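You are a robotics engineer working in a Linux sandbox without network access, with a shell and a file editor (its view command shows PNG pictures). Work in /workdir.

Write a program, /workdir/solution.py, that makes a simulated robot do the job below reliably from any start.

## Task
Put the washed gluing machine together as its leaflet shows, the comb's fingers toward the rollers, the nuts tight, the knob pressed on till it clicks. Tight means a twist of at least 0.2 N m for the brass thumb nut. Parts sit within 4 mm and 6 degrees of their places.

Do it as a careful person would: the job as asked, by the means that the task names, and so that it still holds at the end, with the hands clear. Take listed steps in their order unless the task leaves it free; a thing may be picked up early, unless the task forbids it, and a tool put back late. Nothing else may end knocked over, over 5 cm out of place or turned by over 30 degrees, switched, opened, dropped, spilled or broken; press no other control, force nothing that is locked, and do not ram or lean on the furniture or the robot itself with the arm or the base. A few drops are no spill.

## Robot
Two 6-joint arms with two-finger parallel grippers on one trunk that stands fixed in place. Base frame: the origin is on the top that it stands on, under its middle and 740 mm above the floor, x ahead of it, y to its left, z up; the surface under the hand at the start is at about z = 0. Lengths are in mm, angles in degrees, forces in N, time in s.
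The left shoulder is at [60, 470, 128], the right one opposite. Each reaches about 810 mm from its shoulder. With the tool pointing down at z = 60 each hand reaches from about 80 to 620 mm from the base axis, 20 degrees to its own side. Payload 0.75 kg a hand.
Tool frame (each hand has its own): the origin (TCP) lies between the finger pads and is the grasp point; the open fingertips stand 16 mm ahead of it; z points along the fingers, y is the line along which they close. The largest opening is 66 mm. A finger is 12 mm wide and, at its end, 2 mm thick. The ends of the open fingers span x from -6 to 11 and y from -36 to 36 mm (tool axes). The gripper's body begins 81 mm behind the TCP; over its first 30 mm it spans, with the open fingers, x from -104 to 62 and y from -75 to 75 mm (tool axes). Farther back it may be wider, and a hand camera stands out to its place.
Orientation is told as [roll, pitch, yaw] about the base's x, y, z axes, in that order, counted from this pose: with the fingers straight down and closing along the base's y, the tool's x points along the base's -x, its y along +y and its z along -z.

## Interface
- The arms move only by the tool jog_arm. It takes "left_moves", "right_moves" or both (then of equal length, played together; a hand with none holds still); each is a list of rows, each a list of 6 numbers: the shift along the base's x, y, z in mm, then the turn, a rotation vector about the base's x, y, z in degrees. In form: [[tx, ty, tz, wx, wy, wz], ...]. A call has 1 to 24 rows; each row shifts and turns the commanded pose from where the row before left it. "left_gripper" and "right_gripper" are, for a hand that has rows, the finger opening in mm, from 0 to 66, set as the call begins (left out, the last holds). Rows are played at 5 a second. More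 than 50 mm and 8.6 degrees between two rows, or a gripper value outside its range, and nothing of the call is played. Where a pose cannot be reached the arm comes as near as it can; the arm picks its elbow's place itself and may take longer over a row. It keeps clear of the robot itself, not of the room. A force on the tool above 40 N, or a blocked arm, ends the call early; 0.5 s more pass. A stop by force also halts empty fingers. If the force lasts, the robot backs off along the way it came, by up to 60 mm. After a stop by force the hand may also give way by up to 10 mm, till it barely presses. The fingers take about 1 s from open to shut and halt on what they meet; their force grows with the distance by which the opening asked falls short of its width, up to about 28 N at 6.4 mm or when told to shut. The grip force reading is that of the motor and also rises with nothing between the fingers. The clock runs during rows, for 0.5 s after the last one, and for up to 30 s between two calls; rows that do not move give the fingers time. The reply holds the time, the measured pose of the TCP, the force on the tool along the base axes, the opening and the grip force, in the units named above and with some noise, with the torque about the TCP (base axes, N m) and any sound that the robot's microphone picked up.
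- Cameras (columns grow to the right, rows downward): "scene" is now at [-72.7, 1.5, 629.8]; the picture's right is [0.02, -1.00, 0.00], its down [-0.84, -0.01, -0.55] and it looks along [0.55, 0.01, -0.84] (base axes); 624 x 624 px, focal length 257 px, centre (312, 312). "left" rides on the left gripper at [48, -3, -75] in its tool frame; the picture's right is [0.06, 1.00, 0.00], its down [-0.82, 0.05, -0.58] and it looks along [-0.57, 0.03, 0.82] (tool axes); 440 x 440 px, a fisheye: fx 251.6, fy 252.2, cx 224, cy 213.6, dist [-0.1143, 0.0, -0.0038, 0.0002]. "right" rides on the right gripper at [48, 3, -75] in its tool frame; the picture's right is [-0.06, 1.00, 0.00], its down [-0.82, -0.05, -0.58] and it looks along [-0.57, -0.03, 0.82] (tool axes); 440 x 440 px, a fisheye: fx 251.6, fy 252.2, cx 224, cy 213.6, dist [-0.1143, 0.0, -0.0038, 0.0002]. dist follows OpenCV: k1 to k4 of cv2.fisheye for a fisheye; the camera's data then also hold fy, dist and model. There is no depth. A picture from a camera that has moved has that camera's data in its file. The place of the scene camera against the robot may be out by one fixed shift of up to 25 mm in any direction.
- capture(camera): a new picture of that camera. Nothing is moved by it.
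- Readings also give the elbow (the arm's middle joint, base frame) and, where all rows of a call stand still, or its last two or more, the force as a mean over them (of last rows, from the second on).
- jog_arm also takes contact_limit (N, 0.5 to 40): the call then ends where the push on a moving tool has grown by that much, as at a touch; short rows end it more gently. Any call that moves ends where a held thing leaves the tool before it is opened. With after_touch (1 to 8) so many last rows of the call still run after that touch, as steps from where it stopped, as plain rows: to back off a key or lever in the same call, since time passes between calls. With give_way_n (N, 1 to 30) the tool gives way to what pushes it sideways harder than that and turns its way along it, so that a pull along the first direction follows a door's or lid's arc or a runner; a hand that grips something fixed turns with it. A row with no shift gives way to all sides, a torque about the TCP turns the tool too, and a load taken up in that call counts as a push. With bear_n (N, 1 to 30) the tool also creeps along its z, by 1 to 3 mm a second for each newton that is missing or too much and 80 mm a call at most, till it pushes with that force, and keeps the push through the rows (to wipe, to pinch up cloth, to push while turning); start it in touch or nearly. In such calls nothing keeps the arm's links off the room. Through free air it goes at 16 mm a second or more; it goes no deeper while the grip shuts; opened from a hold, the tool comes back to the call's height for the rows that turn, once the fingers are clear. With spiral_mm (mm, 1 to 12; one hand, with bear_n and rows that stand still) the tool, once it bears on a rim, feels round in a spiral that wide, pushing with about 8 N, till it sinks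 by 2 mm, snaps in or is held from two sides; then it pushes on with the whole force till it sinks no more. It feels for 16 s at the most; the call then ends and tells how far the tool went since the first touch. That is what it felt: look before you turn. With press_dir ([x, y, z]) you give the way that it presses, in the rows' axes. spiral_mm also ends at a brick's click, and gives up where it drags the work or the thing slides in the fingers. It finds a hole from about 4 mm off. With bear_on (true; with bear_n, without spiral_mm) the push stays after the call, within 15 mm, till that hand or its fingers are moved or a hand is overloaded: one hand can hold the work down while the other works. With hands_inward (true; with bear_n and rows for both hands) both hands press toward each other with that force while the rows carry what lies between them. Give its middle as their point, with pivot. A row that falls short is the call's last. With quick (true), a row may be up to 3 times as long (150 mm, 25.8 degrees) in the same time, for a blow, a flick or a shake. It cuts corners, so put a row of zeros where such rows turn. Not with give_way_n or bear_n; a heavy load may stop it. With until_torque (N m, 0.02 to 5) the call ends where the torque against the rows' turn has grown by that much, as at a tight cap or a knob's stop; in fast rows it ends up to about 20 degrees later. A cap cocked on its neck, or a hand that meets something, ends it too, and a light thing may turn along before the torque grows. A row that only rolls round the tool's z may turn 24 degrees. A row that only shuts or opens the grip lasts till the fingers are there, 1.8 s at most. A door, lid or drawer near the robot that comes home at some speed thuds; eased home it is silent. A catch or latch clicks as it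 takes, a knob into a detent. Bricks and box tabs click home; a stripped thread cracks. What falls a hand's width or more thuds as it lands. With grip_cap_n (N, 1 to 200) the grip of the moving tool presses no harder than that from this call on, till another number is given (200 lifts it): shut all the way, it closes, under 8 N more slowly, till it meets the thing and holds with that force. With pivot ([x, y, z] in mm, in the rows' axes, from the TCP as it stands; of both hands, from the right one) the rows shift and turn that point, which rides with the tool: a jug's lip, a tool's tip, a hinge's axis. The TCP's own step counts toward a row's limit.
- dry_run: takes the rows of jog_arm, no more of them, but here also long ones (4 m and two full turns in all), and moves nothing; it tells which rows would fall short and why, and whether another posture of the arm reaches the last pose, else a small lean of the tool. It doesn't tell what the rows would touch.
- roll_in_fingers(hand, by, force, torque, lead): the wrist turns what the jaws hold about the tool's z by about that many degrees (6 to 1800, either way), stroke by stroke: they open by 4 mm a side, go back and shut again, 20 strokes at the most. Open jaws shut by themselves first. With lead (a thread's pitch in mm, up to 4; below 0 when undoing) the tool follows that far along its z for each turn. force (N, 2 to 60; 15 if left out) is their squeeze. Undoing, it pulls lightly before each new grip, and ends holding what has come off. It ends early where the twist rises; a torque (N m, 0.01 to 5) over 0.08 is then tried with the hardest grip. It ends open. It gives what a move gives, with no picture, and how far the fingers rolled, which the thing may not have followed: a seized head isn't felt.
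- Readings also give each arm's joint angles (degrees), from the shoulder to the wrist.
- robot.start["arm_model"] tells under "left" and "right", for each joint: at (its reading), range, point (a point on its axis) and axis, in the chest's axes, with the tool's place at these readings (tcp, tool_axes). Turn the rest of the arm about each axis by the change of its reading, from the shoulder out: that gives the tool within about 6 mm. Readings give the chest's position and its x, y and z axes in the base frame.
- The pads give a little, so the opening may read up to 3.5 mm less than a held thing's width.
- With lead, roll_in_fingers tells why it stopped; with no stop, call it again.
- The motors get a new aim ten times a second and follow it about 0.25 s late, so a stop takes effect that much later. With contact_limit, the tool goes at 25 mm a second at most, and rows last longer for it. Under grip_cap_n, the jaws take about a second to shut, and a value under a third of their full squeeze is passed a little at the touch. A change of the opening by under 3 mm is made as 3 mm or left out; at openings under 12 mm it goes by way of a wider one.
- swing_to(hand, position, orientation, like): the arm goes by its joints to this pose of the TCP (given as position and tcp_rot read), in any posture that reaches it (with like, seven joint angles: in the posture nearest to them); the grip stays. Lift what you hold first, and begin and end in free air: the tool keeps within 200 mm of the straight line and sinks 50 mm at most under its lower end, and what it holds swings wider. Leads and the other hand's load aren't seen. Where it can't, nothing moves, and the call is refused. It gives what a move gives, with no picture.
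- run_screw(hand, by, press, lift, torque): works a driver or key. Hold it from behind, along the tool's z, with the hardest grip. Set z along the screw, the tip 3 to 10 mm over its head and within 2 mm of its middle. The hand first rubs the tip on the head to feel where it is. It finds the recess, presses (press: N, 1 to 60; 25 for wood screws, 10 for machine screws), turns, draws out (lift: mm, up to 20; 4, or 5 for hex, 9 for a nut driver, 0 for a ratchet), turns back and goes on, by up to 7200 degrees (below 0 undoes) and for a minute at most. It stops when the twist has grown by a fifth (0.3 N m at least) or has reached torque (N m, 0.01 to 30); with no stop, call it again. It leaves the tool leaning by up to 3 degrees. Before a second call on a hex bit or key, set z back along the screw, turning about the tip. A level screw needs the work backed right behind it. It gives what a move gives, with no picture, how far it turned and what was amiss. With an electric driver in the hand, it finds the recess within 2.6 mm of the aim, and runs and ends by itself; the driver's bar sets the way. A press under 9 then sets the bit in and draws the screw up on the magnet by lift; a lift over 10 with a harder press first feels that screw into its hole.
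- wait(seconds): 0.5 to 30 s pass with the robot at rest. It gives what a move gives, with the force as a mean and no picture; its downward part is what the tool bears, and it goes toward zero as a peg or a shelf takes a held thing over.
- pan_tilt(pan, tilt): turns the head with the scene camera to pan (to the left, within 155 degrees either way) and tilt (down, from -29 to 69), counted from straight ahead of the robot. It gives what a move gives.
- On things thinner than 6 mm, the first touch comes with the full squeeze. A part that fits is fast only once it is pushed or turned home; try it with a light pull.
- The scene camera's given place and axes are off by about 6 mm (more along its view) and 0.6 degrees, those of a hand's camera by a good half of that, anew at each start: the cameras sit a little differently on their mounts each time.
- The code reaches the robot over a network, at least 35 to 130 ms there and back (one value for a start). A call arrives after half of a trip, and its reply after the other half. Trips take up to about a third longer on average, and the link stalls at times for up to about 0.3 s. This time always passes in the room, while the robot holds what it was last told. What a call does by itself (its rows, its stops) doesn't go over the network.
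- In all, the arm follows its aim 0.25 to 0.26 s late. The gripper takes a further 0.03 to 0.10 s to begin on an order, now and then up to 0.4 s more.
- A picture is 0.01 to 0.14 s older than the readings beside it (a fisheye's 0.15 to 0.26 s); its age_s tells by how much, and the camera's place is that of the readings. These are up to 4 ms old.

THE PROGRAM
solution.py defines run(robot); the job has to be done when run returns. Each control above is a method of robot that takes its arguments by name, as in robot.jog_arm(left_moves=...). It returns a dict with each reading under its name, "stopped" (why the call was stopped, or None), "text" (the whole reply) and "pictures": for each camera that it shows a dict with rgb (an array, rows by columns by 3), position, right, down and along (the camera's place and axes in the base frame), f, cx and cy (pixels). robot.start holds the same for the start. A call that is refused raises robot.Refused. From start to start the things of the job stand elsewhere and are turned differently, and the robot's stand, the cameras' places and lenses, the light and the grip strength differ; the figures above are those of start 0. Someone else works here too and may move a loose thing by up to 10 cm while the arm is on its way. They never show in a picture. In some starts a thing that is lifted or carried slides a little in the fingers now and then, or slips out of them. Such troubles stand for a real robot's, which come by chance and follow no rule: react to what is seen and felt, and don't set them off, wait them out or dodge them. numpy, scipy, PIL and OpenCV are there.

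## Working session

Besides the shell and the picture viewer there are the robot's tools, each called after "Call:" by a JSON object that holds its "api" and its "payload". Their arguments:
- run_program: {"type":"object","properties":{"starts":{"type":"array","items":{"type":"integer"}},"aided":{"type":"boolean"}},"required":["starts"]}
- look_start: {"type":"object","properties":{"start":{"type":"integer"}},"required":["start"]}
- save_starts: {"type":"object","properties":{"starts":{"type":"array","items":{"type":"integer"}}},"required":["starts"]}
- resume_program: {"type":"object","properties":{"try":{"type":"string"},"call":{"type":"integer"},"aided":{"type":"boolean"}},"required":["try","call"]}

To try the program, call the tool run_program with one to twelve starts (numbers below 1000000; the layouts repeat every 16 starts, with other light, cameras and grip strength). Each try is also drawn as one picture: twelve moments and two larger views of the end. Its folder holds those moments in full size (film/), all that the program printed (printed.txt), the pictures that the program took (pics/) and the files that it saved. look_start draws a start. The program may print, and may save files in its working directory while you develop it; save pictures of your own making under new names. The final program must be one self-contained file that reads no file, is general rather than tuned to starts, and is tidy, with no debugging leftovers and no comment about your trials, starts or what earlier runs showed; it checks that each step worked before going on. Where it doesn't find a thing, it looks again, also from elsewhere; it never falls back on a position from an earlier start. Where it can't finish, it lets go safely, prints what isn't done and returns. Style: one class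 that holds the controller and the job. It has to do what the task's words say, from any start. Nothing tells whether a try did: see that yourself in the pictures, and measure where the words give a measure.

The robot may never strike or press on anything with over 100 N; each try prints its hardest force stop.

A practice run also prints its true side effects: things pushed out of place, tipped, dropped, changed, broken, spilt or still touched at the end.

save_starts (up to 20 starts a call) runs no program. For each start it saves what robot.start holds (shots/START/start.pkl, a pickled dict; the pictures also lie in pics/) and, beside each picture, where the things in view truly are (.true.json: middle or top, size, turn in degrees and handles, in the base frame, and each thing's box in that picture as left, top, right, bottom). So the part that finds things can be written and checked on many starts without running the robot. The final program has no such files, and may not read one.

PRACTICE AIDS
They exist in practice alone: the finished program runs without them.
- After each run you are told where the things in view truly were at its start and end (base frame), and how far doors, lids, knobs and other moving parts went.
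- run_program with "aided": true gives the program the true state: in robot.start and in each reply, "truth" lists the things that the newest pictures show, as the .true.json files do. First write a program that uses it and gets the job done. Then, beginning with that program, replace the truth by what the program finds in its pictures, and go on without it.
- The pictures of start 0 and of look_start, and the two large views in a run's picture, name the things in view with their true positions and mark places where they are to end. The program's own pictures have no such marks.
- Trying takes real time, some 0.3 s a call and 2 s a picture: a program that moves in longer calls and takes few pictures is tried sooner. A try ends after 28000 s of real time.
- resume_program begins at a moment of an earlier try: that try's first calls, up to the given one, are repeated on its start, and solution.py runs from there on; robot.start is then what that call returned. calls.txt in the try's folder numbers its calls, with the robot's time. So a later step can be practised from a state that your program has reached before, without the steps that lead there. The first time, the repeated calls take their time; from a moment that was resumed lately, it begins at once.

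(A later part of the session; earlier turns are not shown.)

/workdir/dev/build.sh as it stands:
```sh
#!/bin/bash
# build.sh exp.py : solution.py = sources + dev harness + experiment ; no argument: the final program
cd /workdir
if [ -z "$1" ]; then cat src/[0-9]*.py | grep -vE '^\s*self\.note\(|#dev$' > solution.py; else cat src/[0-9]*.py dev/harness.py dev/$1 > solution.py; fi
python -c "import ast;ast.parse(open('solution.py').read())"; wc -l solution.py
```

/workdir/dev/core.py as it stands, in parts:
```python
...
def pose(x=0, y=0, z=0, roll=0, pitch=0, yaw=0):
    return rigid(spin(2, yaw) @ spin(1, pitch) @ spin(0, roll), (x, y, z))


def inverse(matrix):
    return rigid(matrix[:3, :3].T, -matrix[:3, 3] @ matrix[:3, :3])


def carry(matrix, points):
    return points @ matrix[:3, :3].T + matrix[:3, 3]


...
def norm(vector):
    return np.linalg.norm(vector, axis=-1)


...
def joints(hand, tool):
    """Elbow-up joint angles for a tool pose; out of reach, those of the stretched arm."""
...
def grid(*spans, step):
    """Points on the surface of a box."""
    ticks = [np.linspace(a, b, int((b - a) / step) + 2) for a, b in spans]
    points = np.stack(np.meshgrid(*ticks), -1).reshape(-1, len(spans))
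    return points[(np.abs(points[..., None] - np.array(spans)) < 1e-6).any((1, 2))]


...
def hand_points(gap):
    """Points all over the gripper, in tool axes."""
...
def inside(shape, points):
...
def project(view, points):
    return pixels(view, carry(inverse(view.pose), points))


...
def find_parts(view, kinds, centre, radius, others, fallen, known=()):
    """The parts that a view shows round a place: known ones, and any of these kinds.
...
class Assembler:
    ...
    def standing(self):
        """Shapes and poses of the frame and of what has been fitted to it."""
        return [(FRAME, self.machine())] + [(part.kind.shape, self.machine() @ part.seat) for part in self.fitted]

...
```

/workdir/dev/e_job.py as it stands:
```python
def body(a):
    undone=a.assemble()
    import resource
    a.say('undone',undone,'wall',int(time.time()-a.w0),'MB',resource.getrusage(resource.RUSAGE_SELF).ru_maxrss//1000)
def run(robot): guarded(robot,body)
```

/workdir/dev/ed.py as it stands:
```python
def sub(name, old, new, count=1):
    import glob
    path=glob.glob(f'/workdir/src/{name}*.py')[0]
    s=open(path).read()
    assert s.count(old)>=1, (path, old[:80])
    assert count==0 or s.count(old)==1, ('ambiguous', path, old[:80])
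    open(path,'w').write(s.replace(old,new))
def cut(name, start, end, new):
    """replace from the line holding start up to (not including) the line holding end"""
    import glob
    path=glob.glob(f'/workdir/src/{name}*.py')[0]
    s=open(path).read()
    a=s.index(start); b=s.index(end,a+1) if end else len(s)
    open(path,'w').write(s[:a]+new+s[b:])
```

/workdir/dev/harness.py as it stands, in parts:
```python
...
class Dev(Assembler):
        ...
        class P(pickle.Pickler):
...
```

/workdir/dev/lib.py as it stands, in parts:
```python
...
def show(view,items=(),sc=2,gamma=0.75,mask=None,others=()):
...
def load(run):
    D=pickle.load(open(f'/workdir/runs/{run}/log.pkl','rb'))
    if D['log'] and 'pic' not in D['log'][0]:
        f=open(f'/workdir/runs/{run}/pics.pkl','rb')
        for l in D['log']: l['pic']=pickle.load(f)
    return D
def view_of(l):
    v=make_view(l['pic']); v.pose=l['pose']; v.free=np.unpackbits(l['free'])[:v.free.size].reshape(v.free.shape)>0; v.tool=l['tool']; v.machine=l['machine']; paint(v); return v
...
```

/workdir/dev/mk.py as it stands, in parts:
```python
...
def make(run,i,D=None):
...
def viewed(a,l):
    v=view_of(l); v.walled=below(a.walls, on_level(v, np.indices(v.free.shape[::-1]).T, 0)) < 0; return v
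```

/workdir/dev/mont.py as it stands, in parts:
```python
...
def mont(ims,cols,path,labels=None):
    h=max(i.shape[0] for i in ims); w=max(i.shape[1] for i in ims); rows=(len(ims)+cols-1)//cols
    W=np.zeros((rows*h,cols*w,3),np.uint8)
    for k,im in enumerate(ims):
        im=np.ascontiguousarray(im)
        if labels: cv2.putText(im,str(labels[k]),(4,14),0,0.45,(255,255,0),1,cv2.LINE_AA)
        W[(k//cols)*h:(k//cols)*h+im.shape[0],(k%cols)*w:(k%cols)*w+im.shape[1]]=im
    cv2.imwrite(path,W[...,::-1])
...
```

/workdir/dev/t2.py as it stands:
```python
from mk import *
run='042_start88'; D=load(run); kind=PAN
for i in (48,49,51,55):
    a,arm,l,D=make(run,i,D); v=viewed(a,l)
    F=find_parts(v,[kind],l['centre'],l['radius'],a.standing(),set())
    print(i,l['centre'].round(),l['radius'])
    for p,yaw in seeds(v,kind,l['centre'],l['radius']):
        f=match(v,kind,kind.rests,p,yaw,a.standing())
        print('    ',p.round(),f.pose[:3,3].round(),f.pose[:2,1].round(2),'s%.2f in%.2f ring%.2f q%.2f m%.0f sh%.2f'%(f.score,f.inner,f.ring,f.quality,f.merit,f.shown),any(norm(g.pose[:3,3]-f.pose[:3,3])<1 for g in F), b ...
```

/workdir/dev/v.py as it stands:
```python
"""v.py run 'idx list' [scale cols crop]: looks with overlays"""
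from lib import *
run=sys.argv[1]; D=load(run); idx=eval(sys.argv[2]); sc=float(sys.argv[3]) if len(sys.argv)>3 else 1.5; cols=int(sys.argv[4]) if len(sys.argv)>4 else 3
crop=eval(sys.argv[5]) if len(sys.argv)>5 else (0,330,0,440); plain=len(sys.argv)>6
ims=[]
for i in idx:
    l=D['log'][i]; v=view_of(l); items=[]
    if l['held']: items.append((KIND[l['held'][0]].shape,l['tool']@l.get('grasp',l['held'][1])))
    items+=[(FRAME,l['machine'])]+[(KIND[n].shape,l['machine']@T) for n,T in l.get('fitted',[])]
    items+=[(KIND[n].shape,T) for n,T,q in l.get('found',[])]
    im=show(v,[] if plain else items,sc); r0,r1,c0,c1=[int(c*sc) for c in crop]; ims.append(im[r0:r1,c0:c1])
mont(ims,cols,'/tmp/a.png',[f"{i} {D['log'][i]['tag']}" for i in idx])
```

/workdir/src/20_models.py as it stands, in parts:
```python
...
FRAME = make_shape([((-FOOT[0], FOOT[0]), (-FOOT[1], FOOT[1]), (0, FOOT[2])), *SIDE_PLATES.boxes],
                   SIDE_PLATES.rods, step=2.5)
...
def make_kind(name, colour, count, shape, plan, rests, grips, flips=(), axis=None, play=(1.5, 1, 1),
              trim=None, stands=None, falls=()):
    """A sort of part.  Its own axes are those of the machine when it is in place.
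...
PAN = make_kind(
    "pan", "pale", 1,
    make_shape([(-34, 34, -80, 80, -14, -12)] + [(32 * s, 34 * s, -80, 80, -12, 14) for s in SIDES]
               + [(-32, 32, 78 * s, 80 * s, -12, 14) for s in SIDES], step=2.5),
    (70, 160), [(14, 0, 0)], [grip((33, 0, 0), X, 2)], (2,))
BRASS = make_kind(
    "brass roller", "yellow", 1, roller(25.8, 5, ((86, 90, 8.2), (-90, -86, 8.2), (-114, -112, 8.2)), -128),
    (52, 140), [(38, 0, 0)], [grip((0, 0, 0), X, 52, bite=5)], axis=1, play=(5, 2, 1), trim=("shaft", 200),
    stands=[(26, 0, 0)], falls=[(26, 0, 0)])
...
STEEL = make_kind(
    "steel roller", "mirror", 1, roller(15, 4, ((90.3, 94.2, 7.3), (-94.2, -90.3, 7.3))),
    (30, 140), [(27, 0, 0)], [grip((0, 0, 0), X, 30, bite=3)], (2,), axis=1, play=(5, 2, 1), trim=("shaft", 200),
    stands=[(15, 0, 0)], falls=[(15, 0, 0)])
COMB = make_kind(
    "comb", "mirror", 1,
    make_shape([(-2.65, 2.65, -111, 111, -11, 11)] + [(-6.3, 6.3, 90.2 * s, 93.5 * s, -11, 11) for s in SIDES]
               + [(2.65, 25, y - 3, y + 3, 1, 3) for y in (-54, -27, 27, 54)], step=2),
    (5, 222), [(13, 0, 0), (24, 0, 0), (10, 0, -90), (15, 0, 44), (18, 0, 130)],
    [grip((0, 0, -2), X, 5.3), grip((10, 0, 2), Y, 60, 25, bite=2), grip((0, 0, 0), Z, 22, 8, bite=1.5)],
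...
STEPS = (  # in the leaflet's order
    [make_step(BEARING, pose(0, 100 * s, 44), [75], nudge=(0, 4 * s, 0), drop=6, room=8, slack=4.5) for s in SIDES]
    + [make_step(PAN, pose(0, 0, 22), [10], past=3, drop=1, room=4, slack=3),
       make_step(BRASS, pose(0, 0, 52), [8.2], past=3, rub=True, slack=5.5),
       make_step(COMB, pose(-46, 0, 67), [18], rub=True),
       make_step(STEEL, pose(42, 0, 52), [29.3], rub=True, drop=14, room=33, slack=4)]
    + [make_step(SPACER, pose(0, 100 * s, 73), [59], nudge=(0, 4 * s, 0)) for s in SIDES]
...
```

```bash
cd /workdir/dev; cat > t6.py <<'EOF'
from mk import *
from scipy.spatial import cKDTree
D=load('042_start74')
for i in (74,96,159):
    l=D['log'][i]; T=inverse(l['machine'])@l['tool']; P=carry(T,hand_points(l['gap'])); print(i,T[:3,3],T[:3,2],T[:3,0],(T@l['grasp'])[:3,3],joints('left',l['tool']).round())
    for n,sh,S in (('frame',FRAME,np.eye(4)),('brass',BRASS.shape,STEPS[3].seat),('comb',COMB.shape,STEPS[4].seat)):
        for dz in range(0,30):
            m=inside(sh,carry(inverse(S),P-(0,0,dz)))
            if m.any(): print('   ',n,dz,P[m].mean(0).round(),hand_points(l['gap'])[m].mean(0).round()); break
ims=[show(view_of(D['log'][i]),[(STEEL.shape,D['log'][i]['tool']@D['log'][i]['grasp']),(FRAME,D['log'][i]['machine'])],1.3)[:440] for i in (74,96)]
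D=load('042_start88')
for i in (48,51):
    a,arm,l,D=make('042_start88',i,D); v=viewed(a,l); F=find_parts(v,[PAN],l['centre'],l['radius'],a.standing(),set()); u=(project(v,F[0].pose[:3,3])*2.6).astype(int)
    ims.append(np.pad(show(v,[(PAN.shape,f.pose) for f in F],2.6),((300,300),(300,300),(0,0)))[u[1]+80:u[1]+520,u[0]+14:u[0]+586])
mont(ims,2,'/tmp/a.png',['']*4)
EOF
python t6.py
```

```text
74 [42.20  9.51 73.52] [-0.00 -0.59 -0.81] [-0.00 -0.81  0.59] [42.57 -0.02 66.03] [ -60.00   61.00   37.00  -22.00   52.00 -141.00]
    frame 20 [-26.00  98.00 153.00] [ -24.00   69.00 -116.00]
    brass 0 [20.00 12.00 68.00] [-5.00 22.00  3.00]
96 [42.28 10.61 73.28] [-0.01 -0.59 -0.81] [-0.01 -0.81  0.59] [42.57 -0.34 67.73] [ -60.00   61.00   37.00  -22.00   52.00 -141.00]
    frame 20 [ -2.00  99.00 153.00] [ -24.00   45.00 -116.00]
    brass 0 [20.00 13.00 68.00] [-5.00 22.00  3.00]
159 [41.51  9.06 76.65] [-0.00 -0.61 -0.79] [-0.01 -0.79  0.61] [41.83 -2.18 70.70] [ -60.00   60.00   40.00  -24.00   49.00 -139.00]
    frame 20 [  0.00  99.00 153.00] [ -24.00   41.00 -116.00]
    brass 2 [20.00 10.00 70.00] [-5.00 21.00  5.00]
```

View /tmp/a.png

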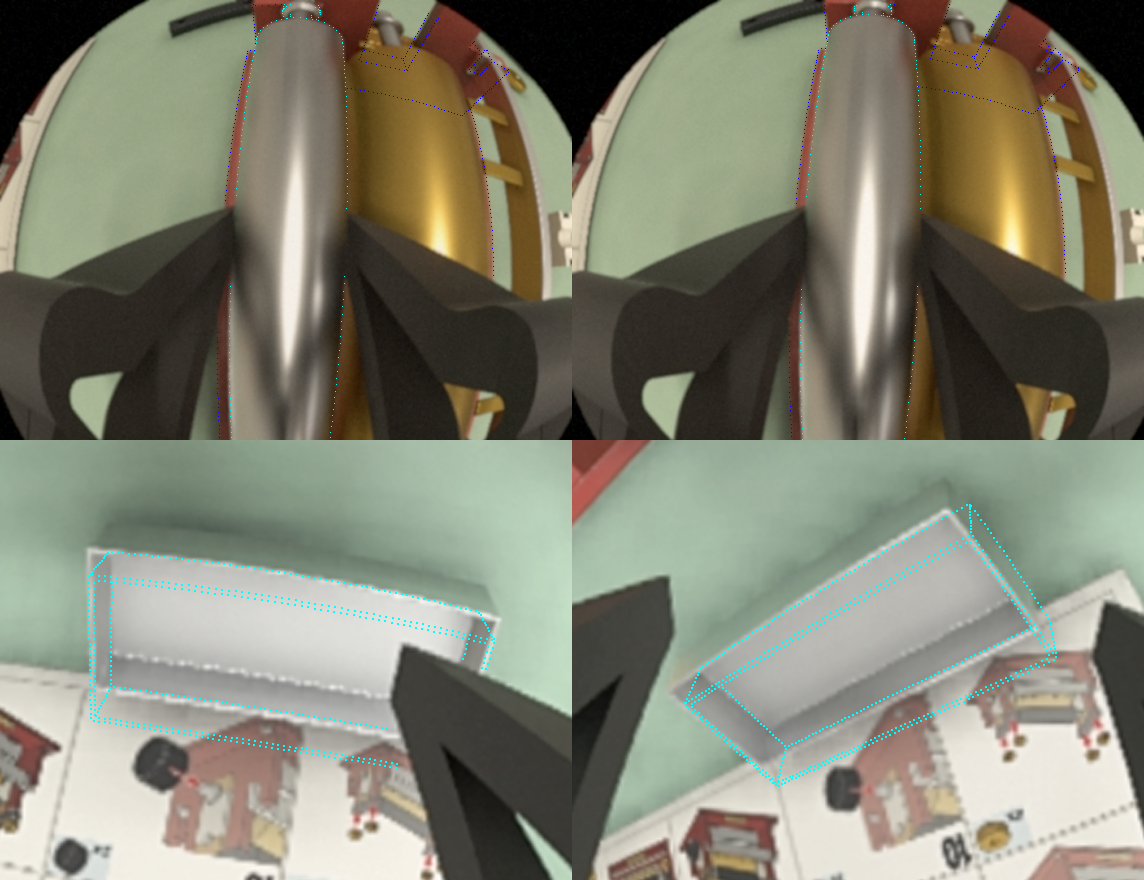

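```bash
cd /workdir/dev; cat > p6.py <<'EOF'
from ed import *
sub('20','drop=14, room=33, slack=4)','drop=14, room=33, slack=7)')
sub('20','''BRASS = make_kind(''','''PAN.coats = [("pale", [grid((-34, 34), (-80, 80), (14, 14), step=80)])]  # its outside mirrors the mat
BRASS = make_kind(''')
EOF
python p6.py; python t2.py; cat > t7.py <<'EOF'
from mk import *
out=[]
for d in sorted(glob.glob('/workdir/runs/04[0-2]_*')):
    run=d.split('/')[-1]; D=load(run); P=[T for n,T in D['log'][20]['things'] if n=='pan']
    ref=[t for l in D['log'][:20] for t in l['truth'] or [] if 'pan' in t['name']]
    P=np.array(ref[0]['centre']) if ref else P[0][:3,3] if P else None
    if P is None: print(run,'none'); continue
    row=[]
    for i,l in enumerate(D['log'][:20]):
        if 'centre' not in l or norm(l['centre'][:2]-P[:2])>l['radius']: continue
        a,arm,l,D=make(run,i,D); v=viewed(a,l); F=find_parts(v,[PAN],l['centre'],l['radius'],a.standing(),set())
        old=[(norm(T[:2,3]-P[:2]),q) for n,T,q in l['found'] if n=='pan']
        row.append(' '.join('%.0f/%.2f'%o for o in old)+' > '+' '.join('%.0f/%.2f'%(norm(f.pose[:2,3]-P[:2]),f.quality) for f in F))
    print(run[4:],'T' if ref else '-',' | '.join(row))
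EOF
python t7.py
```

```text
48 [345.00  40.00   0.00] 160
     [399.00  90.00  14.00] [393.00  91.00  14.00] [-0.01  1.00] s0.62 in0.81 ring0.02 q1.41 m1064 sh0.74 True 55.0
     [445.00  52.00  14.00] [437.00  71.00  14.00] [-1.00 -0.09] s0.23 in0.80 ring0.51 q0.52 m469 sh0.60 False 11.0
     [443.00 104.00  14.00] [439.00  75.00  12.00] [-1.00 -0.03] s0.24 in0.82 ring0.52 q0.54 m480 sh0.60 False 9.0
49 [250.00  95.00   0.00] 160
     [404.00  91.00  14.00] [393.00  92.00  14.00] [-0.00  1.00] s0.66 in0.73 ring0.04 q1.35 m831 sh0.92 True 55.0
51 [345.00 150.00   0.00] 160
     [401.00  84.00  14.00] [393.00  93.00  13.00] [0.00 1.00] s0.59 in0.80 ring0.06 q1.33 m1004 sh0.98 True 55.0
     [443.00 138.00  14.00] [438.00 141.00  14.00] [-1.00 -0.02] s0.31 in0.74 ring0.29 q0.76 m465 sh0.60 False 12.0
     [443.00  28.00  14.00] [434.00  63.00  14.00] [-0.99  0.15] s0.19 in0.61 ring0.54 q0.26 m292 sh0.61 False 14.0
55 [330.00  90.00  10.00] 180.0
     [400.00  88.00  14.00] [394.00  92.00  13.00] [-0.00  1.00] s0.68 in0.80 ring0.04 q1.44 m1197 sh0.95 True 54.0
     [404.00 152.00  14.00] [394.00 123.00  12.00] [ 0.01 -1.00] s0.47 in0.69 ring0.20 q0.96 m891 sh0.75 False 55.181396
     [402.00  24.00  14.00] [394.00  51.00  12.00] [-0.00  1.00] s0.42 in0.67 ring0.22 q0.87 m747 sh0.76 False 54.0
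     [444.00 144.00  14.00] [438.00 138.00  15.00] [-1.00 -0.01] s0.34 in0.80 ring0.30 q0.84 m513 sh0.60 False 12.0Traceback (most recent call last):
  File "/workdir/dev/t7.py", line 5, in <module>
    ref=[t for l in D['log'][:20] for t in l['truth'] or [] if 'pan' in t['name']]
                                           ~^^^^^^^^^
KeyError: 'truth'
```

```bash
cd /workdir/dev; sed -i "s/for t in l\['truth'\] or \[\]/for t in l.get('truth') or []/" t7.py; python t7.py
```

```text
start69 -  >  |  > 17/1.30 |  > 18/1.28
start70 - 0/1.53 > 0/1.56 |  > 1/1.29 | 1/1.16 > 1/1.34
start71 - 0/1.21 > 0/1.38 |  > 
start72 - 0/1.44 > 0/1.54 | 1/1.39 > 1/1.54 | 1/1.24 > 1/1.44
start73 - 0/1.40 > 0/1.47
start75 - 0/1.27 > 0/1.37 | 3/1.02 > 3/1.28 |  > 
start76 - 0/1.50 > 0/1.56 |  > 1/1.40 | 0/1.36 > 0/1.51 | 10/1.25 > 1/1.33
start77 - 0/1.52 > 0/1.54 |  >  | 0/1.43 > 1/1.52
start10 - 1/1.44 > 1/1.50 |  >  | 0/1.54 > 0/1.58
start12 - 1/1.45 > 1/1.55 | 0/1.33 > 0/1.47 |  > 1/1.39 | 0/1.17 > 0/1.38
start14 T 3/1.34 > 3/1.39 |  >  |  > 
start15 T 6/1.29 > 6/1.42 | 6/1.26 > 6/1.43
start2 T 2/1.45 > 2/1.54 | 3/1.43 > 3/1.50
041_start3 none
start5 T  >  |  > 8/1.40 |  > 8/1.27 | 25/1.36 > 8/1.38
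start7 - 0/1.18 > 0/1.34 |  > 
start74 - 0/1.35 > 0/1.41 |  >  | 0/1.47 > 0/1.48
start78 T 2/1.21 > 2/1.37 |  >  | 1/1.32 > 1/1.48
start79 T 5/1.36 > 5/1.50 | 6/1.29 > 6/1.48
start81 T 7/1.50 > 7/1.50 | 7/1.22 > 7/1.39 | 7/1.35 > 7/1.47
start82 T 2/1.38 > 2/1.46 | 6/1.41 > 6/1.42
start85 T  >  |  > 8/1.47 |  > 8/1.35
start88 - 0/1.52 > 0/1.55 | 1/1.34 > 1/1.48 | 1/1.16 > 1/1.37
start93 - 0/1.55 > 0/1.55 | 1/1.26 > 1/1.33 | 0/1.31 > 1/1.40 | 2/1.13 > 2/1.28
```

```bash
cd /workdir; dev/build.sh e_job.py
```

```text
2177 solution.py
```

Call:
{"api": "run_program", "payload": {"starts": [104,90,91,83,84,86,87,89], "aided": true}}

```text
start 104: the program ran to its end; ended at 3497 s after 1703 calls; force stops 0; side effects: none; picture: runs/043_start104/film.png
truly, at the start (base frame, mm): 
truly, at the end (base frame, mm): glue pan middle [200.0, 1.0, 22.0], turned -90.0 degrees; bronze half bearing middle [200.0, 100.0, 44.0], turned 90.0 degrees; white spacer block middle [200.0, 100.0, 73.0], turned -90.0 degrees; bronze half bearing middle [200.0, -100.0, 102.0], turned -90.0 degrees; black cap bar middle [201.0, -100.0, 117.0], turned 90.0 degrees; bronze half bearing middle [200.0, -100.0, 44.0], turned 90.0 degrees; white spacer block middle [200.0, -100.0, 73.0], turned 90.0 degrees; bronze half bearing middle [200.0, 100.0, 102.0], turned -90.0 degrees; black cap bar middle [200.0, 101.0, 117.0], turned -90.0 degrees; brass glue roller middle [199.0, 10.0, 52.0], turned 0.0 degrees; rubber feed roller middle [199.0, 2.0, 94.0], turned 0.0 degrees; steel metering roller middle [242.0, 1.0, 52.0], turned 180.0 degrees; pick-off comb middle [162.0, 1.0, 67.0], turned -90.0 degrees; brass thumb nut middle [225.0, 100.0, 130.0], turned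 18.0 degrees; brass thumb nut middle [175.0, -100.0, 130.0], turned 14.0 degrees; brass thumb nut middle [175.0, 100.0, 130.0], turned -126.0 degrees
[57 184s cpu82] complete [200.00   3.00]
Setback: the right arm was halted: it would meet the robot's body.
Setback: the pan does not go home.
Setback: the brass roller is not seen in the fingers.
Setback: the brass roller slipped out of the left hand.
Setback: the bearing slipped out of the right hand.
Setback: the bearing slipped out of the right hand.
Setback: the knob is not seen in its place.
Setback: the knob is not seen in its place.
Setback: the knob is not seen in its place.
Setback: the right arm does not get to where it is sent.
Setback: the knob is not seen in its place.
Setback: the knob is not seen in the fingers.
Setback: the right arm does not get to where it is sent.
Setback: the right arm does not get to where it is sent.
Setback: the right arm does not get to where it is sent.
Setback: the right arm does not get to where it is sent.
[1703 3497s cpu654] undone [17] wall 3754 MB 364

start 90: the program ran to its end; ended at 2180 s after 1114 calls; force stops 0; side effects: none; picture: runs/043_start90/film.png
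truly, at the start (base frame, mm): 
truly, at the end (base frame, mm): glue pan middle [301.0, -150.0, 22.0], turned -90.0 degrees; bronze half bearing middle [300.0, -251.0, 102.0], turned 90.0 degrees; white spacer block middle [300.0, -250.0, 73.0], turned -90.0 degrees; black cap bar middle [299.0, -51.0, 117.0], turned 90.0 degrees; bronze half bearing middle [300.0, -50.0, 44.0], turned 90.0 degrees; white spacer block middle [300.0, -50.0, 73.0], turned -90.0 degrees; bronze half bearing middle [300.0, -50.0, 102.0], turned -90.0 degrees; black cap bar middle [301.0, -250.0, 117.0], turned -90.0 degrees; brass glue roller middle [300.0, -157.0, 52.0], turned 180.0 degrees; rubber feed roller middle [300.0, -149.0, 94.0], turned 0.0 degrees; steel metering roller middle [342.0, -149.0, 52.0], turned 0.0 degrees; pick-off comb middle [262.0, -151.0, 67.0], turned -90.0 degrees; brass thumb nut middle [275.0, -250.0, 130.0], turned 87.0 degrees; brass thumb nut middle [275.0, -50.0, 130.0], turned -88.0 degrees; brass thumb nut middle [325.0, -50.0, 130.0], turned 81.0 degrees; brass thumb nut middle [325.0, -250.0, 130.0], turned -13.0 degrees
[56 170s cpu72] complete [ 297.00 -148.00]
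Setback: the bearing slipped out of the right hand.
[1114 2180s cpu423] undone [] wall 2299 MB 333

start 91: the program ran to its end; ended at 1833 s after 985 calls; force stops 0; side effects: none; picture: runs/043_start91/film.png
truly, at the start (base frame, mm): glue pan middle [441.0, -44.0, 14.0], turned 92.0 degrees; bronze half bearing middle [305.0, -264.0, 8.0], turned 111.0 degrees; white spacer block middle [235.0, -444.0, 21.0], turned 75.0 degrees; bronze half bearing middle [223.0, -347.0, 8.0], turned -74.0 degrees; black cap bar middle [191.0, -58.0, 6.0], turned -26.0 degrees; bronze half bearing middle [289.0, -364.0, 8.0], turned -155.0 degrees; white spacer block middle [471.0, -400.0, 21.0], turned 135.0 degrees; bronze half bearing middle [149.0, -344.0, 8.0], turned -86.0 degrees; black cap bar middle [408.0, -494.0, 6.0], turned -149.0 degrees; brass glue roller middle [160.0, 172.0, 38.0], turned -164.0 degrees; rubber feed roller middle [224.0, 199.0, 28.0], turned -164.0 degrees; steel metering roller middle [282.0, 216.0, 27.0], turned -164.0 degrees; pick-off comb middle [499.0, 183.0, 11.0], turned -93.0 degrees; brass thumb nut middle [116.0, -133.0, 7.0], turned 25.0 degrees; brass thumb nut middle [537.0, -439.0, 7.0], turned 9.0 degrees; brass thumb nut middle [487.0, -157.0, 7.0], turned 22.0 degrees
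truly, at the end (base frame, mm): glue pan middle [300.0, -50.0, 22.0], turned 90.0 degrees; white spacer block middle [300.0, -150.0, 73.0], turned 90.0 degrees; bronze half bearing middle [300.0, 50.0, 102.0], turned 90.0 degrees; black cap bar middle [300.0, 49.0, 117.0], turned 90.0 degrees; bronze half bearing middle [300.0, 50.0, 44.0], turned 90.0 degrees; white spacer block middle [300.0, 50.0, 73.0], turned 90.0 degrees; bronze half bearing middle [300.0, -150.0, 102.0], turned -90.0 degrees; black cap bar middle [300.0, -150.0, 117.0], turned -90.0 degrees; brass glue roller middle [300.0, -57.0, 52.0], turned -180.0 degrees; rubber feed roller middle [300.0, -49.0, 94.0], turned -180.0 degrees; steel metering roller middle [342.0, -51.0, 52.0], turned -180.0 degrees; pick-off comb middle [263.0, -51.0, 67.0], turned -90.0 degrees; brass thumb nut middle [275.0, 50.0, 130.0], turned 10.0 degrees; brass thumb nut middle [325.0, 50.0, 130.0], turned 83.0 degrees; brass thumb nut middle [275.0, -150.0, 130.0], turned -84.0 degrees; brass thumb nut middle [325.0, -150.0, 130.0], turned 31.0 degrees
[55 177s cpu74] complete [300.00 -52.00]
[985 1833s cpu211] undone [] wall 1851 MB 357

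start 83: the program ran to its end; ended at 1905 s after 1053 calls; force stops 0; side effects: none; picture: runs/043_start83/film.png
truly, at the start (base frame, mm): 
truly, at the end (base frame, mm): glue pan middle [300.0, -49.0, 22.0], turned -90.0 degrees; white spacer block middle [300.0, 51.0, 73.0], turned 90.0 degrees; bronze half bearing middle [300.0, -150.0, 102.0], turned -90.0 degrees; black cap bar middle [301.0, -150.0, 117.0], turned 90.0 degrees; bronze half bearing middle [300.0, 51.0, 44.0], turned -90.0 degrees; white spacer block middle [300.0, -150.0, 73.0], turned -90.0 degrees; bronze half bearing middle [300.0, 50.0, 102.0], turned 90.0 degrees; black cap bar middle [301.0, 50.0, 117.0], turned 89.0 degrees; brass glue roller middle [299.0, -56.0, 52.0], turned 180.0 degrees; rubber feed roller middle [300.0, -48.0, 94.0], turned 0.0 degrees; steel metering roller middle [342.0, -50.0, 52.0], turned 0.0 degrees; pick-off comb middle [262.0, -51.0, 67.0], turned -90.0 degrees; brass thumb nut middle [275.0, -150.0, 130.0], turned -71.0 degrees; brass thumb nut middle [325.0, 50.0, 130.0], turned -174.0 degrees; brass thumb nut middle [275.0, 50.0, 130.0], turned -147.0 degrees; brass thumb nut middle [325.0, -150.0, 130.0], turned -33.0 degrees
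[51 157s cpu65] complete [296.00 -46.00]
[1053 1905s cpu189] undone [] wall 1929 MB 333

start 84: the program ran to its end; ended at 2077 s after 1081 calls; force stops 0; side effects: none; picture: runs/043_start84/film.png
truly, at the start (base frame, mm): glue pan middle [451.0, -44.0, 14.0], turned 95.0 degrees; bronze half bearing middle [167.0, -90.0, 8.0], turned -143.0 degrees; white spacer block middle [312.0, -285.0, 21.0], turned 158.0 degrees; bronze half bearing middle [119.0, -324.0, 8.0], turned -130.0 degrees; black cap bar middle [445.0, -175.0, 6.0], turned -67.0 degrees; bronze half bearing middle [164.0, -226.0, 8.0], turned -60.0 degrees; white spacer block middle [254.0, -517.0, 21.0], turned -1.0 degrees; bronze half bearing middle [278.0, -350.0, 8.0], turned -125.0 degrees; black cap bar middle [476.0, -349.0, 6.0], turned 105.0 degrees; brass glue roller middle [159.0, 262.0, 38.0], turned 178.0 degrees; rubber feed roller middle [228.0, 267.0, 28.0], turned 178.0 degrees; steel metering roller middle [288.0, 264.0, 27.0], turned 178.0 degrees; pick-off comb middle [498.0, 275.0, 11.0], turned 89.0 degrees; brass thumb nut middle [378.0, -384.0, 7.0], turned -1.0 degrees; brass thumb nut middle [208.0, -543.0, 7.0], turned -2.0 degrees; brass thumb nut middle [333.0, -384.0, 7.0], turned -77.0 degrees
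truly, at the end (base frame, mm): glue pan middle [301.0, -49.0, 22.0], turned 90.0 degrees; bronze half bearing middle [300.0, 50.0, 44.0], turned 90.0 degrees; white spacer block middle [300.0, -150.0, 73.0], turned 90.0 degrees; bronze half bearing middle [300.0, -150.0, 102.0], turned 90.0 degrees; black cap bar middle [300.0, -151.0, 117.0], turned 90.0 degrees; white spacer block middle [300.0, 50.0, 73.0], turned 90.0 degrees; bronze half bearing middle [300.0, 50.0, 102.0], turned 90.0 degrees; black cap bar middle [299.0, 49.0, 117.0], turned 90.0 degrees; brass glue roller middle [300.0, -56.0, 52.0], turned 180.0 degrees; rubber feed roller middle [300.0, -49.0, 94.0], turned 0.0 degrees; steel metering roller middle [342.0, -51.0, 52.0], turned 180.0 degrees; pick-off comb middle [262.0, -51.0, 67.0], turned -90.0 degrees; brass thumb nut middle [275.0, 50.0, 130.0], turned 46.0 degrees; brass thumb nut middle [325.0, -150.0, 130.0], turned 32.0 degrees; brass thumb nut middle [325.0, 50.0, 130.0], turned -1.0 degrees; brass thumb nut middle [275.0, -150.0, 130.0], turned -15.0 degrees
[53 163s cpu65] complete [299.00 -51.00]
Setback: the bearing slipped out of the left hand.
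[1081 2076s cpu256] undone [] wall 2088 MB 369

start 86: the program ran to its end; ended at 1803 s after 1036 calls; force stops 1, the hardest at 40 N; side effects: none; picture: runs/043_start86/film.png
truly, at the start (base frame, mm): 
truly, at the end (base frame, mm): glue pan middle [301.0, 1.0, 22.0], turned -90.0 degrees; bronze half bearing middle [300.0, 100.0, 44.0], turned -90.0 degrees; white spacer block middle [300.0, -100.0, 73.0], turned -90.0 degrees; bronze half bearing middle [300.0, -100.0, 102.0], turned 90.0 degrees; black cap bar middle [300.0, 100.0, 117.0], turned 91.0 degrees; white spacer block middle [300.0, 100.0, 73.0], turned -90.0 degrees; bronze half bearing middle [300.0, 100.0, 102.0], turned 90.0 degrees; black cap bar middle [300.0, -100.0, 117.0], turned 90.0 degrees; brass glue roller middle [300.0, -7.0, 52.0], turned -180.0 degrees; rubber feed roller middle [300.0, -1.0, 94.0], turned 180.0 degrees; steel metering roller middle [342.0, 1.0, 52.0], turned 0.0 degrees; pick-off comb middle [262.0, 0.0, 67.0], turned -90.0 degrees; brass thumb nut middle [325.0, 100.0, 130.0], turned -9.0 degrees; brass thumb nut middle [325.0, -100.0, 130.0], turned 161.0 degrees; brass thumb nut middle [275.0, -100.0, 130.0], turned -86.0 degrees; brass thumb nut middle [275.0, 100.0, 130.0], turned 36.0 degrees
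[55 172s cpu69] comb:2 bear:5 [300.00   1.00]
Setback: the left arm was halted: stopped in row 1 (left hand): the force on the tool passed its limit at 40 N (the readings are from after the stop); the commanded pose is now the measured one.
Setback: the left arm does not get to where it is sent.
[1036 1803s cpu228] undone [] wall 1869 MB 331

start 87: the program ran to its end; ended at 2113 s after 1081 calls; force stops 0; side effects: none; picture: runs/043_start87/film.png
truly, at the start (base frame, mm): 
truly, at the end (base frame, mm): glue pan middle [301.0, -49.0, 22.0], turned -90.0 degrees; bronze half bearing middle [300.0, 50.0, 44.0], turned 90.0 degrees; white spacer block middle [300.0, 50.0, 73.0], turned -90.0 degrees; bronze half bearing middle [300.0, 50.0, 102.0], turned 90.0 degrees; black cap bar middle [300.0, -150.0, 117.0], turned 90.0 degrees; bronze half bearing middle [300.0, -150.0, 102.0], turned 90.0 degrees; white spacer block middle [300.0, -150.0, 73.0], turned 90.0 degrees; black cap bar middle [300.0, 49.0, 117.0], turned -90.0 degrees; brass glue roller middle [299.0, -56.0, 52.0], turned 180.0 degrees; rubber feed roller middle [300.0, -49.0, 94.0], turned 0.0 degrees; steel metering roller middle [342.0, -51.0, 52.0], turned -180.0 degrees; pick-off comb middle [263.0, -49.0, 67.0], turned -90.0 degrees; brass thumb nut middle [325.0, 50.0, 130.0], turned 47.0 degrees; brass thumb nut middle [275.0, -150.0, 130.0], turned 180.0 degrees; brass thumb nut middle [325.0, -150.0, 130.0], turned -157.0 degrees; brass thumb nut middle [275.0, 50.0, 130.0], turned -115.0 degrees
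[53 166s cpu68] complete [294.00 -50.00]
Setback: the bearing slipped out of the right hand.
Setback: the left arm was halted: it would meet the robot's body.
Setback: the left arm was halted: it would meet the robot's body.
Setback: the left arm was halted: it would meet the robot's body.
Setback: the pan does not go home.
[1081 2112s cpu355] undone [] wall 2256 MB 373

start 89: the program ran to its end; ended at 1863 s after 975 calls; force stops 0; side effects: none; picture: runs/043_start89/film.png
truly, at the start (base frame, mm): glue pan middle [462.0, -3.0, 14.0], turned -77.0 degrees; bronze half bearing middle [373.0, -411.0, 8.0], turned -31.0 degrees; white spacer block middle [122.0, -335.0, 21.0], turned -129.0 degrees; bronze half bearing middle [230.0, -333.0, 8.0], turned -91.0 degrees; black cap bar middle [395.0, -215.0, 6.0], turned 73.0 degrees; bronze half bearing middle [133.0, -149.0, 8.0], turned 142.0 degrees; white spacer block middle [183.0, -119.0, 21.0], turned 158.0 degrees; bronze half bearing middle [288.0, -413.0, 8.0], turned -61.0 degrees; black cap bar middle [242.0, -507.0, 6.0], turned -47.0 degrees; brass glue roller middle [244.0, 253.0, 38.0], turned -165.0 degrees; rubber feed roller middle [309.0, 278.0, 28.0], turned -165.0 degrees; steel metering roller middle [367.0, 294.0, 27.0], turned -165.0 degrees; pick-off comb middle [435.0, 312.0, 23.0], turned -75.0 degrees; brass thumb nut middle [352.0, -333.0, 7.0], turned -21.0 degrees; brass thumb nut middle [416.0, -350.0, 7.0], turned -36.0 degrees; brass thumb nut middle [440.0, -411.0, 7.0], turned 124.0 degrees
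truly, at the end (base frame, mm): glue pan middle [301.0, -51.0, 22.0], turned 90.0 degrees; bronze half bearing middle [300.0, 50.0, 44.0], turned 90.0 degrees; white spacer block middle [300.0, -150.0, 73.0], turned 90.0 degrees; bronze half bearing middle [300.0, -150.0, 102.0], turned -90.0 degrees; black cap bar middle [301.0, -150.0, 117.0], turned 90.0 degrees; white spacer block middle [300.0, 50.0, 73.0], turned 90.0 degrees; bronze half bearing middle [300.0, 50.0, 102.0], turned 90.0 degrees; black cap bar middle [300.0, 50.0, 117.0], turned 90.0 degrees; brass glue roller middle [299.0, -56.0, 52.0], turned -180.0 degrees; rubber feed roller middle [300.0, -49.0, 94.0], turned -180.0 degrees; steel metering roller middle [342.0, -50.0, 52.0], turned 0.0 degrees; pick-off comb middle [262.0, -50.0, 67.0], turned -90.0 degrees; brass thumb nut middle [325.0, 50.0, 130.0], turned 44.0 degrees; brass thumb nut middle [275.0, -150.0, 130.0], turned 5.0 degrees; brass thumb nut middle [275.0, 50.0, 130.0], turned -171.0 degrees; brass thumb nut middle [325.0, -150.0, 130.0], turned 94.0 degrees
[53 165s cpu66] spac:3 [301.00 -48.00]
Setback: the pan does not lie where it was seen.
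Setback: the brass roller is not seen in the fingers.
Setback: the brass roller slipped out of the left hand.
[975 1863s cpu216] undone [] wall 1896 MB 366
```

```bash
cd /workdir/dev; f(){ awk "/===== $2 /{p=1} /DONE $(($2+1)) /{p=0} p" ../runs/$1/notes.txt | grep -E "$3" | sed -E 's/^\[[0-9]+ //; s/ +/ /g; s/ do:[0-9]+//; s/\[0.00 0.00 0.00\] //' | cut -c1-${5:-150} | head -${4:-12}; echo; }; declare -f f > f.sh; f 043_start104 2 "PECK|LOW|CHECK|PLAN"; f 043_start87 2 "PECK|LOW|CHECK|PLAN|SETBACK|TEXT" 22; f 043_start104 3 "PLAN|hold|SETB|gap|refit|CHECK" 20;  f 043_start89 3 "PLAN|hold|SETB|gap|refit" 8; grep -B3 -A4 "passed its limit" ../runs/043_start86/notes.txt | cut -c1-150 | head -9; grep SETBACK ../runs/043_start86/notes.txt | sed -E 's/stopped in.*one//'
```

```text
365s L49] PLAN pan right 0.74 True [347.44 42.00 13.07] tool z [ 0.02 0.15 -0.99] x [ 0.01 -0.99 -0.15]
414s L55] PECK False [ 0.84 3.02 5.18 1.15 -0.09 -0.31] short -3.15 [-0.3, 0.9, 0.3]
415s L56] LOW [ 1.05 3.64 3.91 1.80 -0.39 -0.34] short 6.67 [-0.9, -0.5, 9.0]
416s L57] LOW [ 1.22 4.68 3.89 2.00 -0.41 -0.55] short 6.93 [-1.8, -2.0, 15.4]
419s L58] LOW [ 1.39 6.94 3.72 1.96 -0.27 -0.70] short 6.62 [-1.4, 1.4, 13.5]
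419s L59] LOW [ 1.36 6.89 3.70 2.06 -0.28 -0.70] short 6.76 [-1.4, 1.4, 13.5]
453s L63] PLAN pan left 0.83 True [347.62 42.61 13.17] tool z [ 0.01 -0.17 -0.99] x [-0.00 0.99 -0.17]
488s L69] PECK False [-0.07 0.36 4.61 -0.33 0.22 0.41] short -4.79 [0.6, -1.1, 0.4]
489s L70] LOW [ 0.80 -0.79 1.84 -1.10 -0.06 -0.00] short 3.4 [-0.7, 0.9, 2.8]
497s L71] CHECK [ 0.80 -1.03 -0.13 -0.44 -0.45 0.42] 0.76

566s L66] PLAN pan right 0.85 True [459.72 -48.45 14.01] tool z [ 0.04 0.15 -0.99] x [-0.04 -0.99 -0.16]
612s L73] PECK False [ 1.23 2.51 5.00 1.16 -0.90 0.70] short -2.85 [0.0, 1.4, 0.9]
621s L74] PECK False [ 1.36 3.66 5.76 0.75 -0.19 0.10] short -3.07 [0.4, 1.4, 1.9]
622s L75] LOW [ 1.50 4.08 3.88 1.83 -0.59 -0.16] short 6.8 [-0.8, -0.4, 3.1]
623s L76] LOW [ 1.33 5.20 3.38 2.46 -0.66 -0.37] short 7.23 [-2.2, -1.8, 11.8]
627s L77] LOW [ 1.53 6.90 3.60 2.32 -0.51 -0.54] short 7.16 [-1.2, 1.3, 12.0]
627s L78] LOW [ 1.57 6.95 3.59 2.23 -0.45 -0.53] short 6.98 [-1.2, 1.3, 12.0]
627s L78] SETBACK the pan does not go home mount:1809 put_in:1800 lower:1795
656s L82] PLAN pan right 1.38 True [460.88 -44.07 14.12] tool z [ 0.03 0.16 -0.99] x [-0.04 -0.99 -0.16]
697s L87] TEXT [ 0.68 -6.38 9.82 -0.56 -7.22 0.88] []
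710s L90] PECK False [ 0.52 1.35 3.44 -0.28 0.12 0.04] short -6.1 [0.0, 1.4, 0.3]
719s L91] CHECK [ 1.35 0.88 0.04 -0.18 -0.67 -0.25] 0.69

497s L71] PLAN brass roller left 0.01 True [ 95.92 232.58 38.84] tool z [ 0.01 -0.02 -1.00] x [-0.30 0.95 -0.02]
502s L72] refit 0.61 [-0.01 0.00 0.04 0.04 0.01 0.00]
514s L73] refit 0.68 [-0.18 -0.25 0.01 -0.30 -0.10 -0.05]
517s L73] gap 51.5 32.9
519s L74] hold 0.18 205 [0.00 0.00 0.00 0.00 0.00 0.00] frame 0.63 478
519s L74] SETBACK the brass roller is not seen in the fingers fetch:1710 take:1637 grab:1619
521s L74] SETBACK the brass roller slipped out of the left hand shift:1303 trace:1298 play:2165 play:1261
528s L75] PLAN brass roller left 2.05 True [ 91.60 238.25 38.34] tool z [ 0.05 -0.14 -0.99] x [ 0.30 -0.94 0.15]
550s L76] PLAN brass roller left 1.49 True [ 92.65 237.08 38.58] tool z [ 0.05 -0.16 -0.99] x [ 0.29 -0.94 0.17]
566s L77] refit 0.61 [-0.01 0.06 0.01 -0.13 -0.04 -0.01]
580s L78] refit 0.61 [-0.34 -0.08 -0.38 0.09 0.03 0.05]
584s L78] gap 51.5 33.5
586s L79] hold 0.58 223 [ 0.36 -0.27 -1.28 -0.03 0.73 0.22] frame 0.00 0
597s L80] hold 0.53 222 [ 0.36 0.04 -0.39 0.01 0.08 -0.04] frame 0.80 197
600s L81] hold 0.64 216 [ 3.03 0.08 -0.68 -0.00 -0.54 0.05] frame 0.71 500
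608s L82] hold 0.55 220 [-3.79 0.10 0.78 -0.01 1.66 0.00] frame 0.69 456
613s L83] hold 0.51 214 [-1.59 0.20 -1.69 0.01 1.59 -0.13] frame 0.65 453
622s L84] hold 0.52 212 [ 0.24 -0.08 0.28 0.01 2.28 -0.14] frame 0.71 457
626s L85] hold 0.55 206 [-0.53 0.07 -0.72 0.01 1.68 -0.16] frame 0.68 459
633s L86] hold 0.61 203 [ 1.24 -0.41 1.21 0.01 1.55 -0.02] frame 0.72 464

391s L55] PLAN brass roller left 1.34 True [240.46 261.72 35.58] tool z [ 0.04 -0.15 -0.99] x [-0.26 0.95 -0.16]
396s L56] refit 0.59 [ 0.08 0.43 1.24 0.72 0.20 -0.05]
404s L57] refit 0.69 [-0.11 0.21 -0.01 -0.25 -0.07 0.01]
409s L57] gap 51.4 32.5
411s L58] hold 0.25 170 [0.00 0.00 0.00 0.00 0.00 0.00] frame 0.78 553
411s L58] SETBACK the brass roller is not seen in the fingers fetch:1710 take:1637 grab:1619
413s L58] SETBACK the brass roller slipped out of the left hand shift:1303 trace:1298 play:2165 play:1261
420s L59] PLAN brass roller left 1.85 True [236.64 270.25 36.99] tool z [ 0.04 -0.15 -0.99] x [ 0.27 -0.95 0.15]

[559 1076s L164] line_up 2 [-0.12 -0.41  0.11] [-0.13  0.16 -0.41]
[569 1093s L165] line_up 2 [ 0.51 -0.36 -0.17] [-0.30  0.01 -0.41]
[572 1098s L165] IDLE 7 0.08
[582 1106s L165] STOP stopped in row 1 (left hand): the force on the tool passed its limit at 40 N (the readings
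[582 1106s L165] SETBACK the left arm was halted: stopped in row 1 (left hand): the force on the tool passed its limit at 40 N (the readings are from 
[586 1112s L166] ===== 13 nut
[588 1114s L167] SETBACK the left arm does not get to where it is sent do:2040 tighten:1904 regrip:1891 line_up:1319
[592 1121s L168] ===== 13 nut
[596 1128s L169] line_up 2 [-0.01 -0.02 -0.06] [-0.07 -0.14 -0.22]
[582 1106s L165] SETBACK the left arm was halted:  do:2040 tighten:1910 draw_up:1865 roll:1329 play:2165 play:1265
[588 1114s L167] SETBACK the left arm does not get to where it is sent do:2040 tighten:1904 regrip:1891 line_up:1319
```

```bash
cd /workdir/dev; python v.py 043_start104 "[73,74,75,76,77,79,80,86]" 1 4 "(0,400,0,440)"; grep -E "L16[4-9]\]" ../runs/043_start86/notes.txt | grep -E "TWIST|IDLE" | cut -c1-200; grep -B2 "robot's body" ../runs/043_start87/notes.txt | grep -E "PLAN|TEXT" | cut -c1-150; grep "robot's body" ../runs/043_start87/notes.txt | grep SETB | cut -c80-200
```

```text
[572 1098s L165] IDLE 7 0.08
[599 1131s L169] IDLE 1 0.1
[614 1143s L169] TWIST 0.39 [-0.35  0.08  0.20 -0.11  0.01  0.05  0.04  0.05  0.02  0.09  0.03  0.07  0.07  0.05  0.05  0.06]
[131 392s L44] TEXT [ -1.19   5.26   3.06  12.67   0.48 -15.12] ["left hand out of reach, approached as far as the arm can: row 3 (row 3: the arm woul
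[162 492s L52] TEXT [-0.21  1.18  0.25  2.70  0.27 -3.06] ["left hand out of reach, approached as far as the arm can: row 5 (row 5: the arm would meet
[167 497s L54] TEXT [ 0.08  1.33  0.12  5.00 -0.30 -5.16] ["left hand out of reach, approached as far as the arm can: row 4 (row 4: the arm would meet
do:2039 fetch:1716 set_down:1668 glide:1293 follow:1286 play:2165 play:1265
do:2039 fetch:1716 set_down:1668 glide:1293 follow:1286 play:2165 play:1265
set_down:1668 glide:1293 follow:1286 play:2165 play:1265
```

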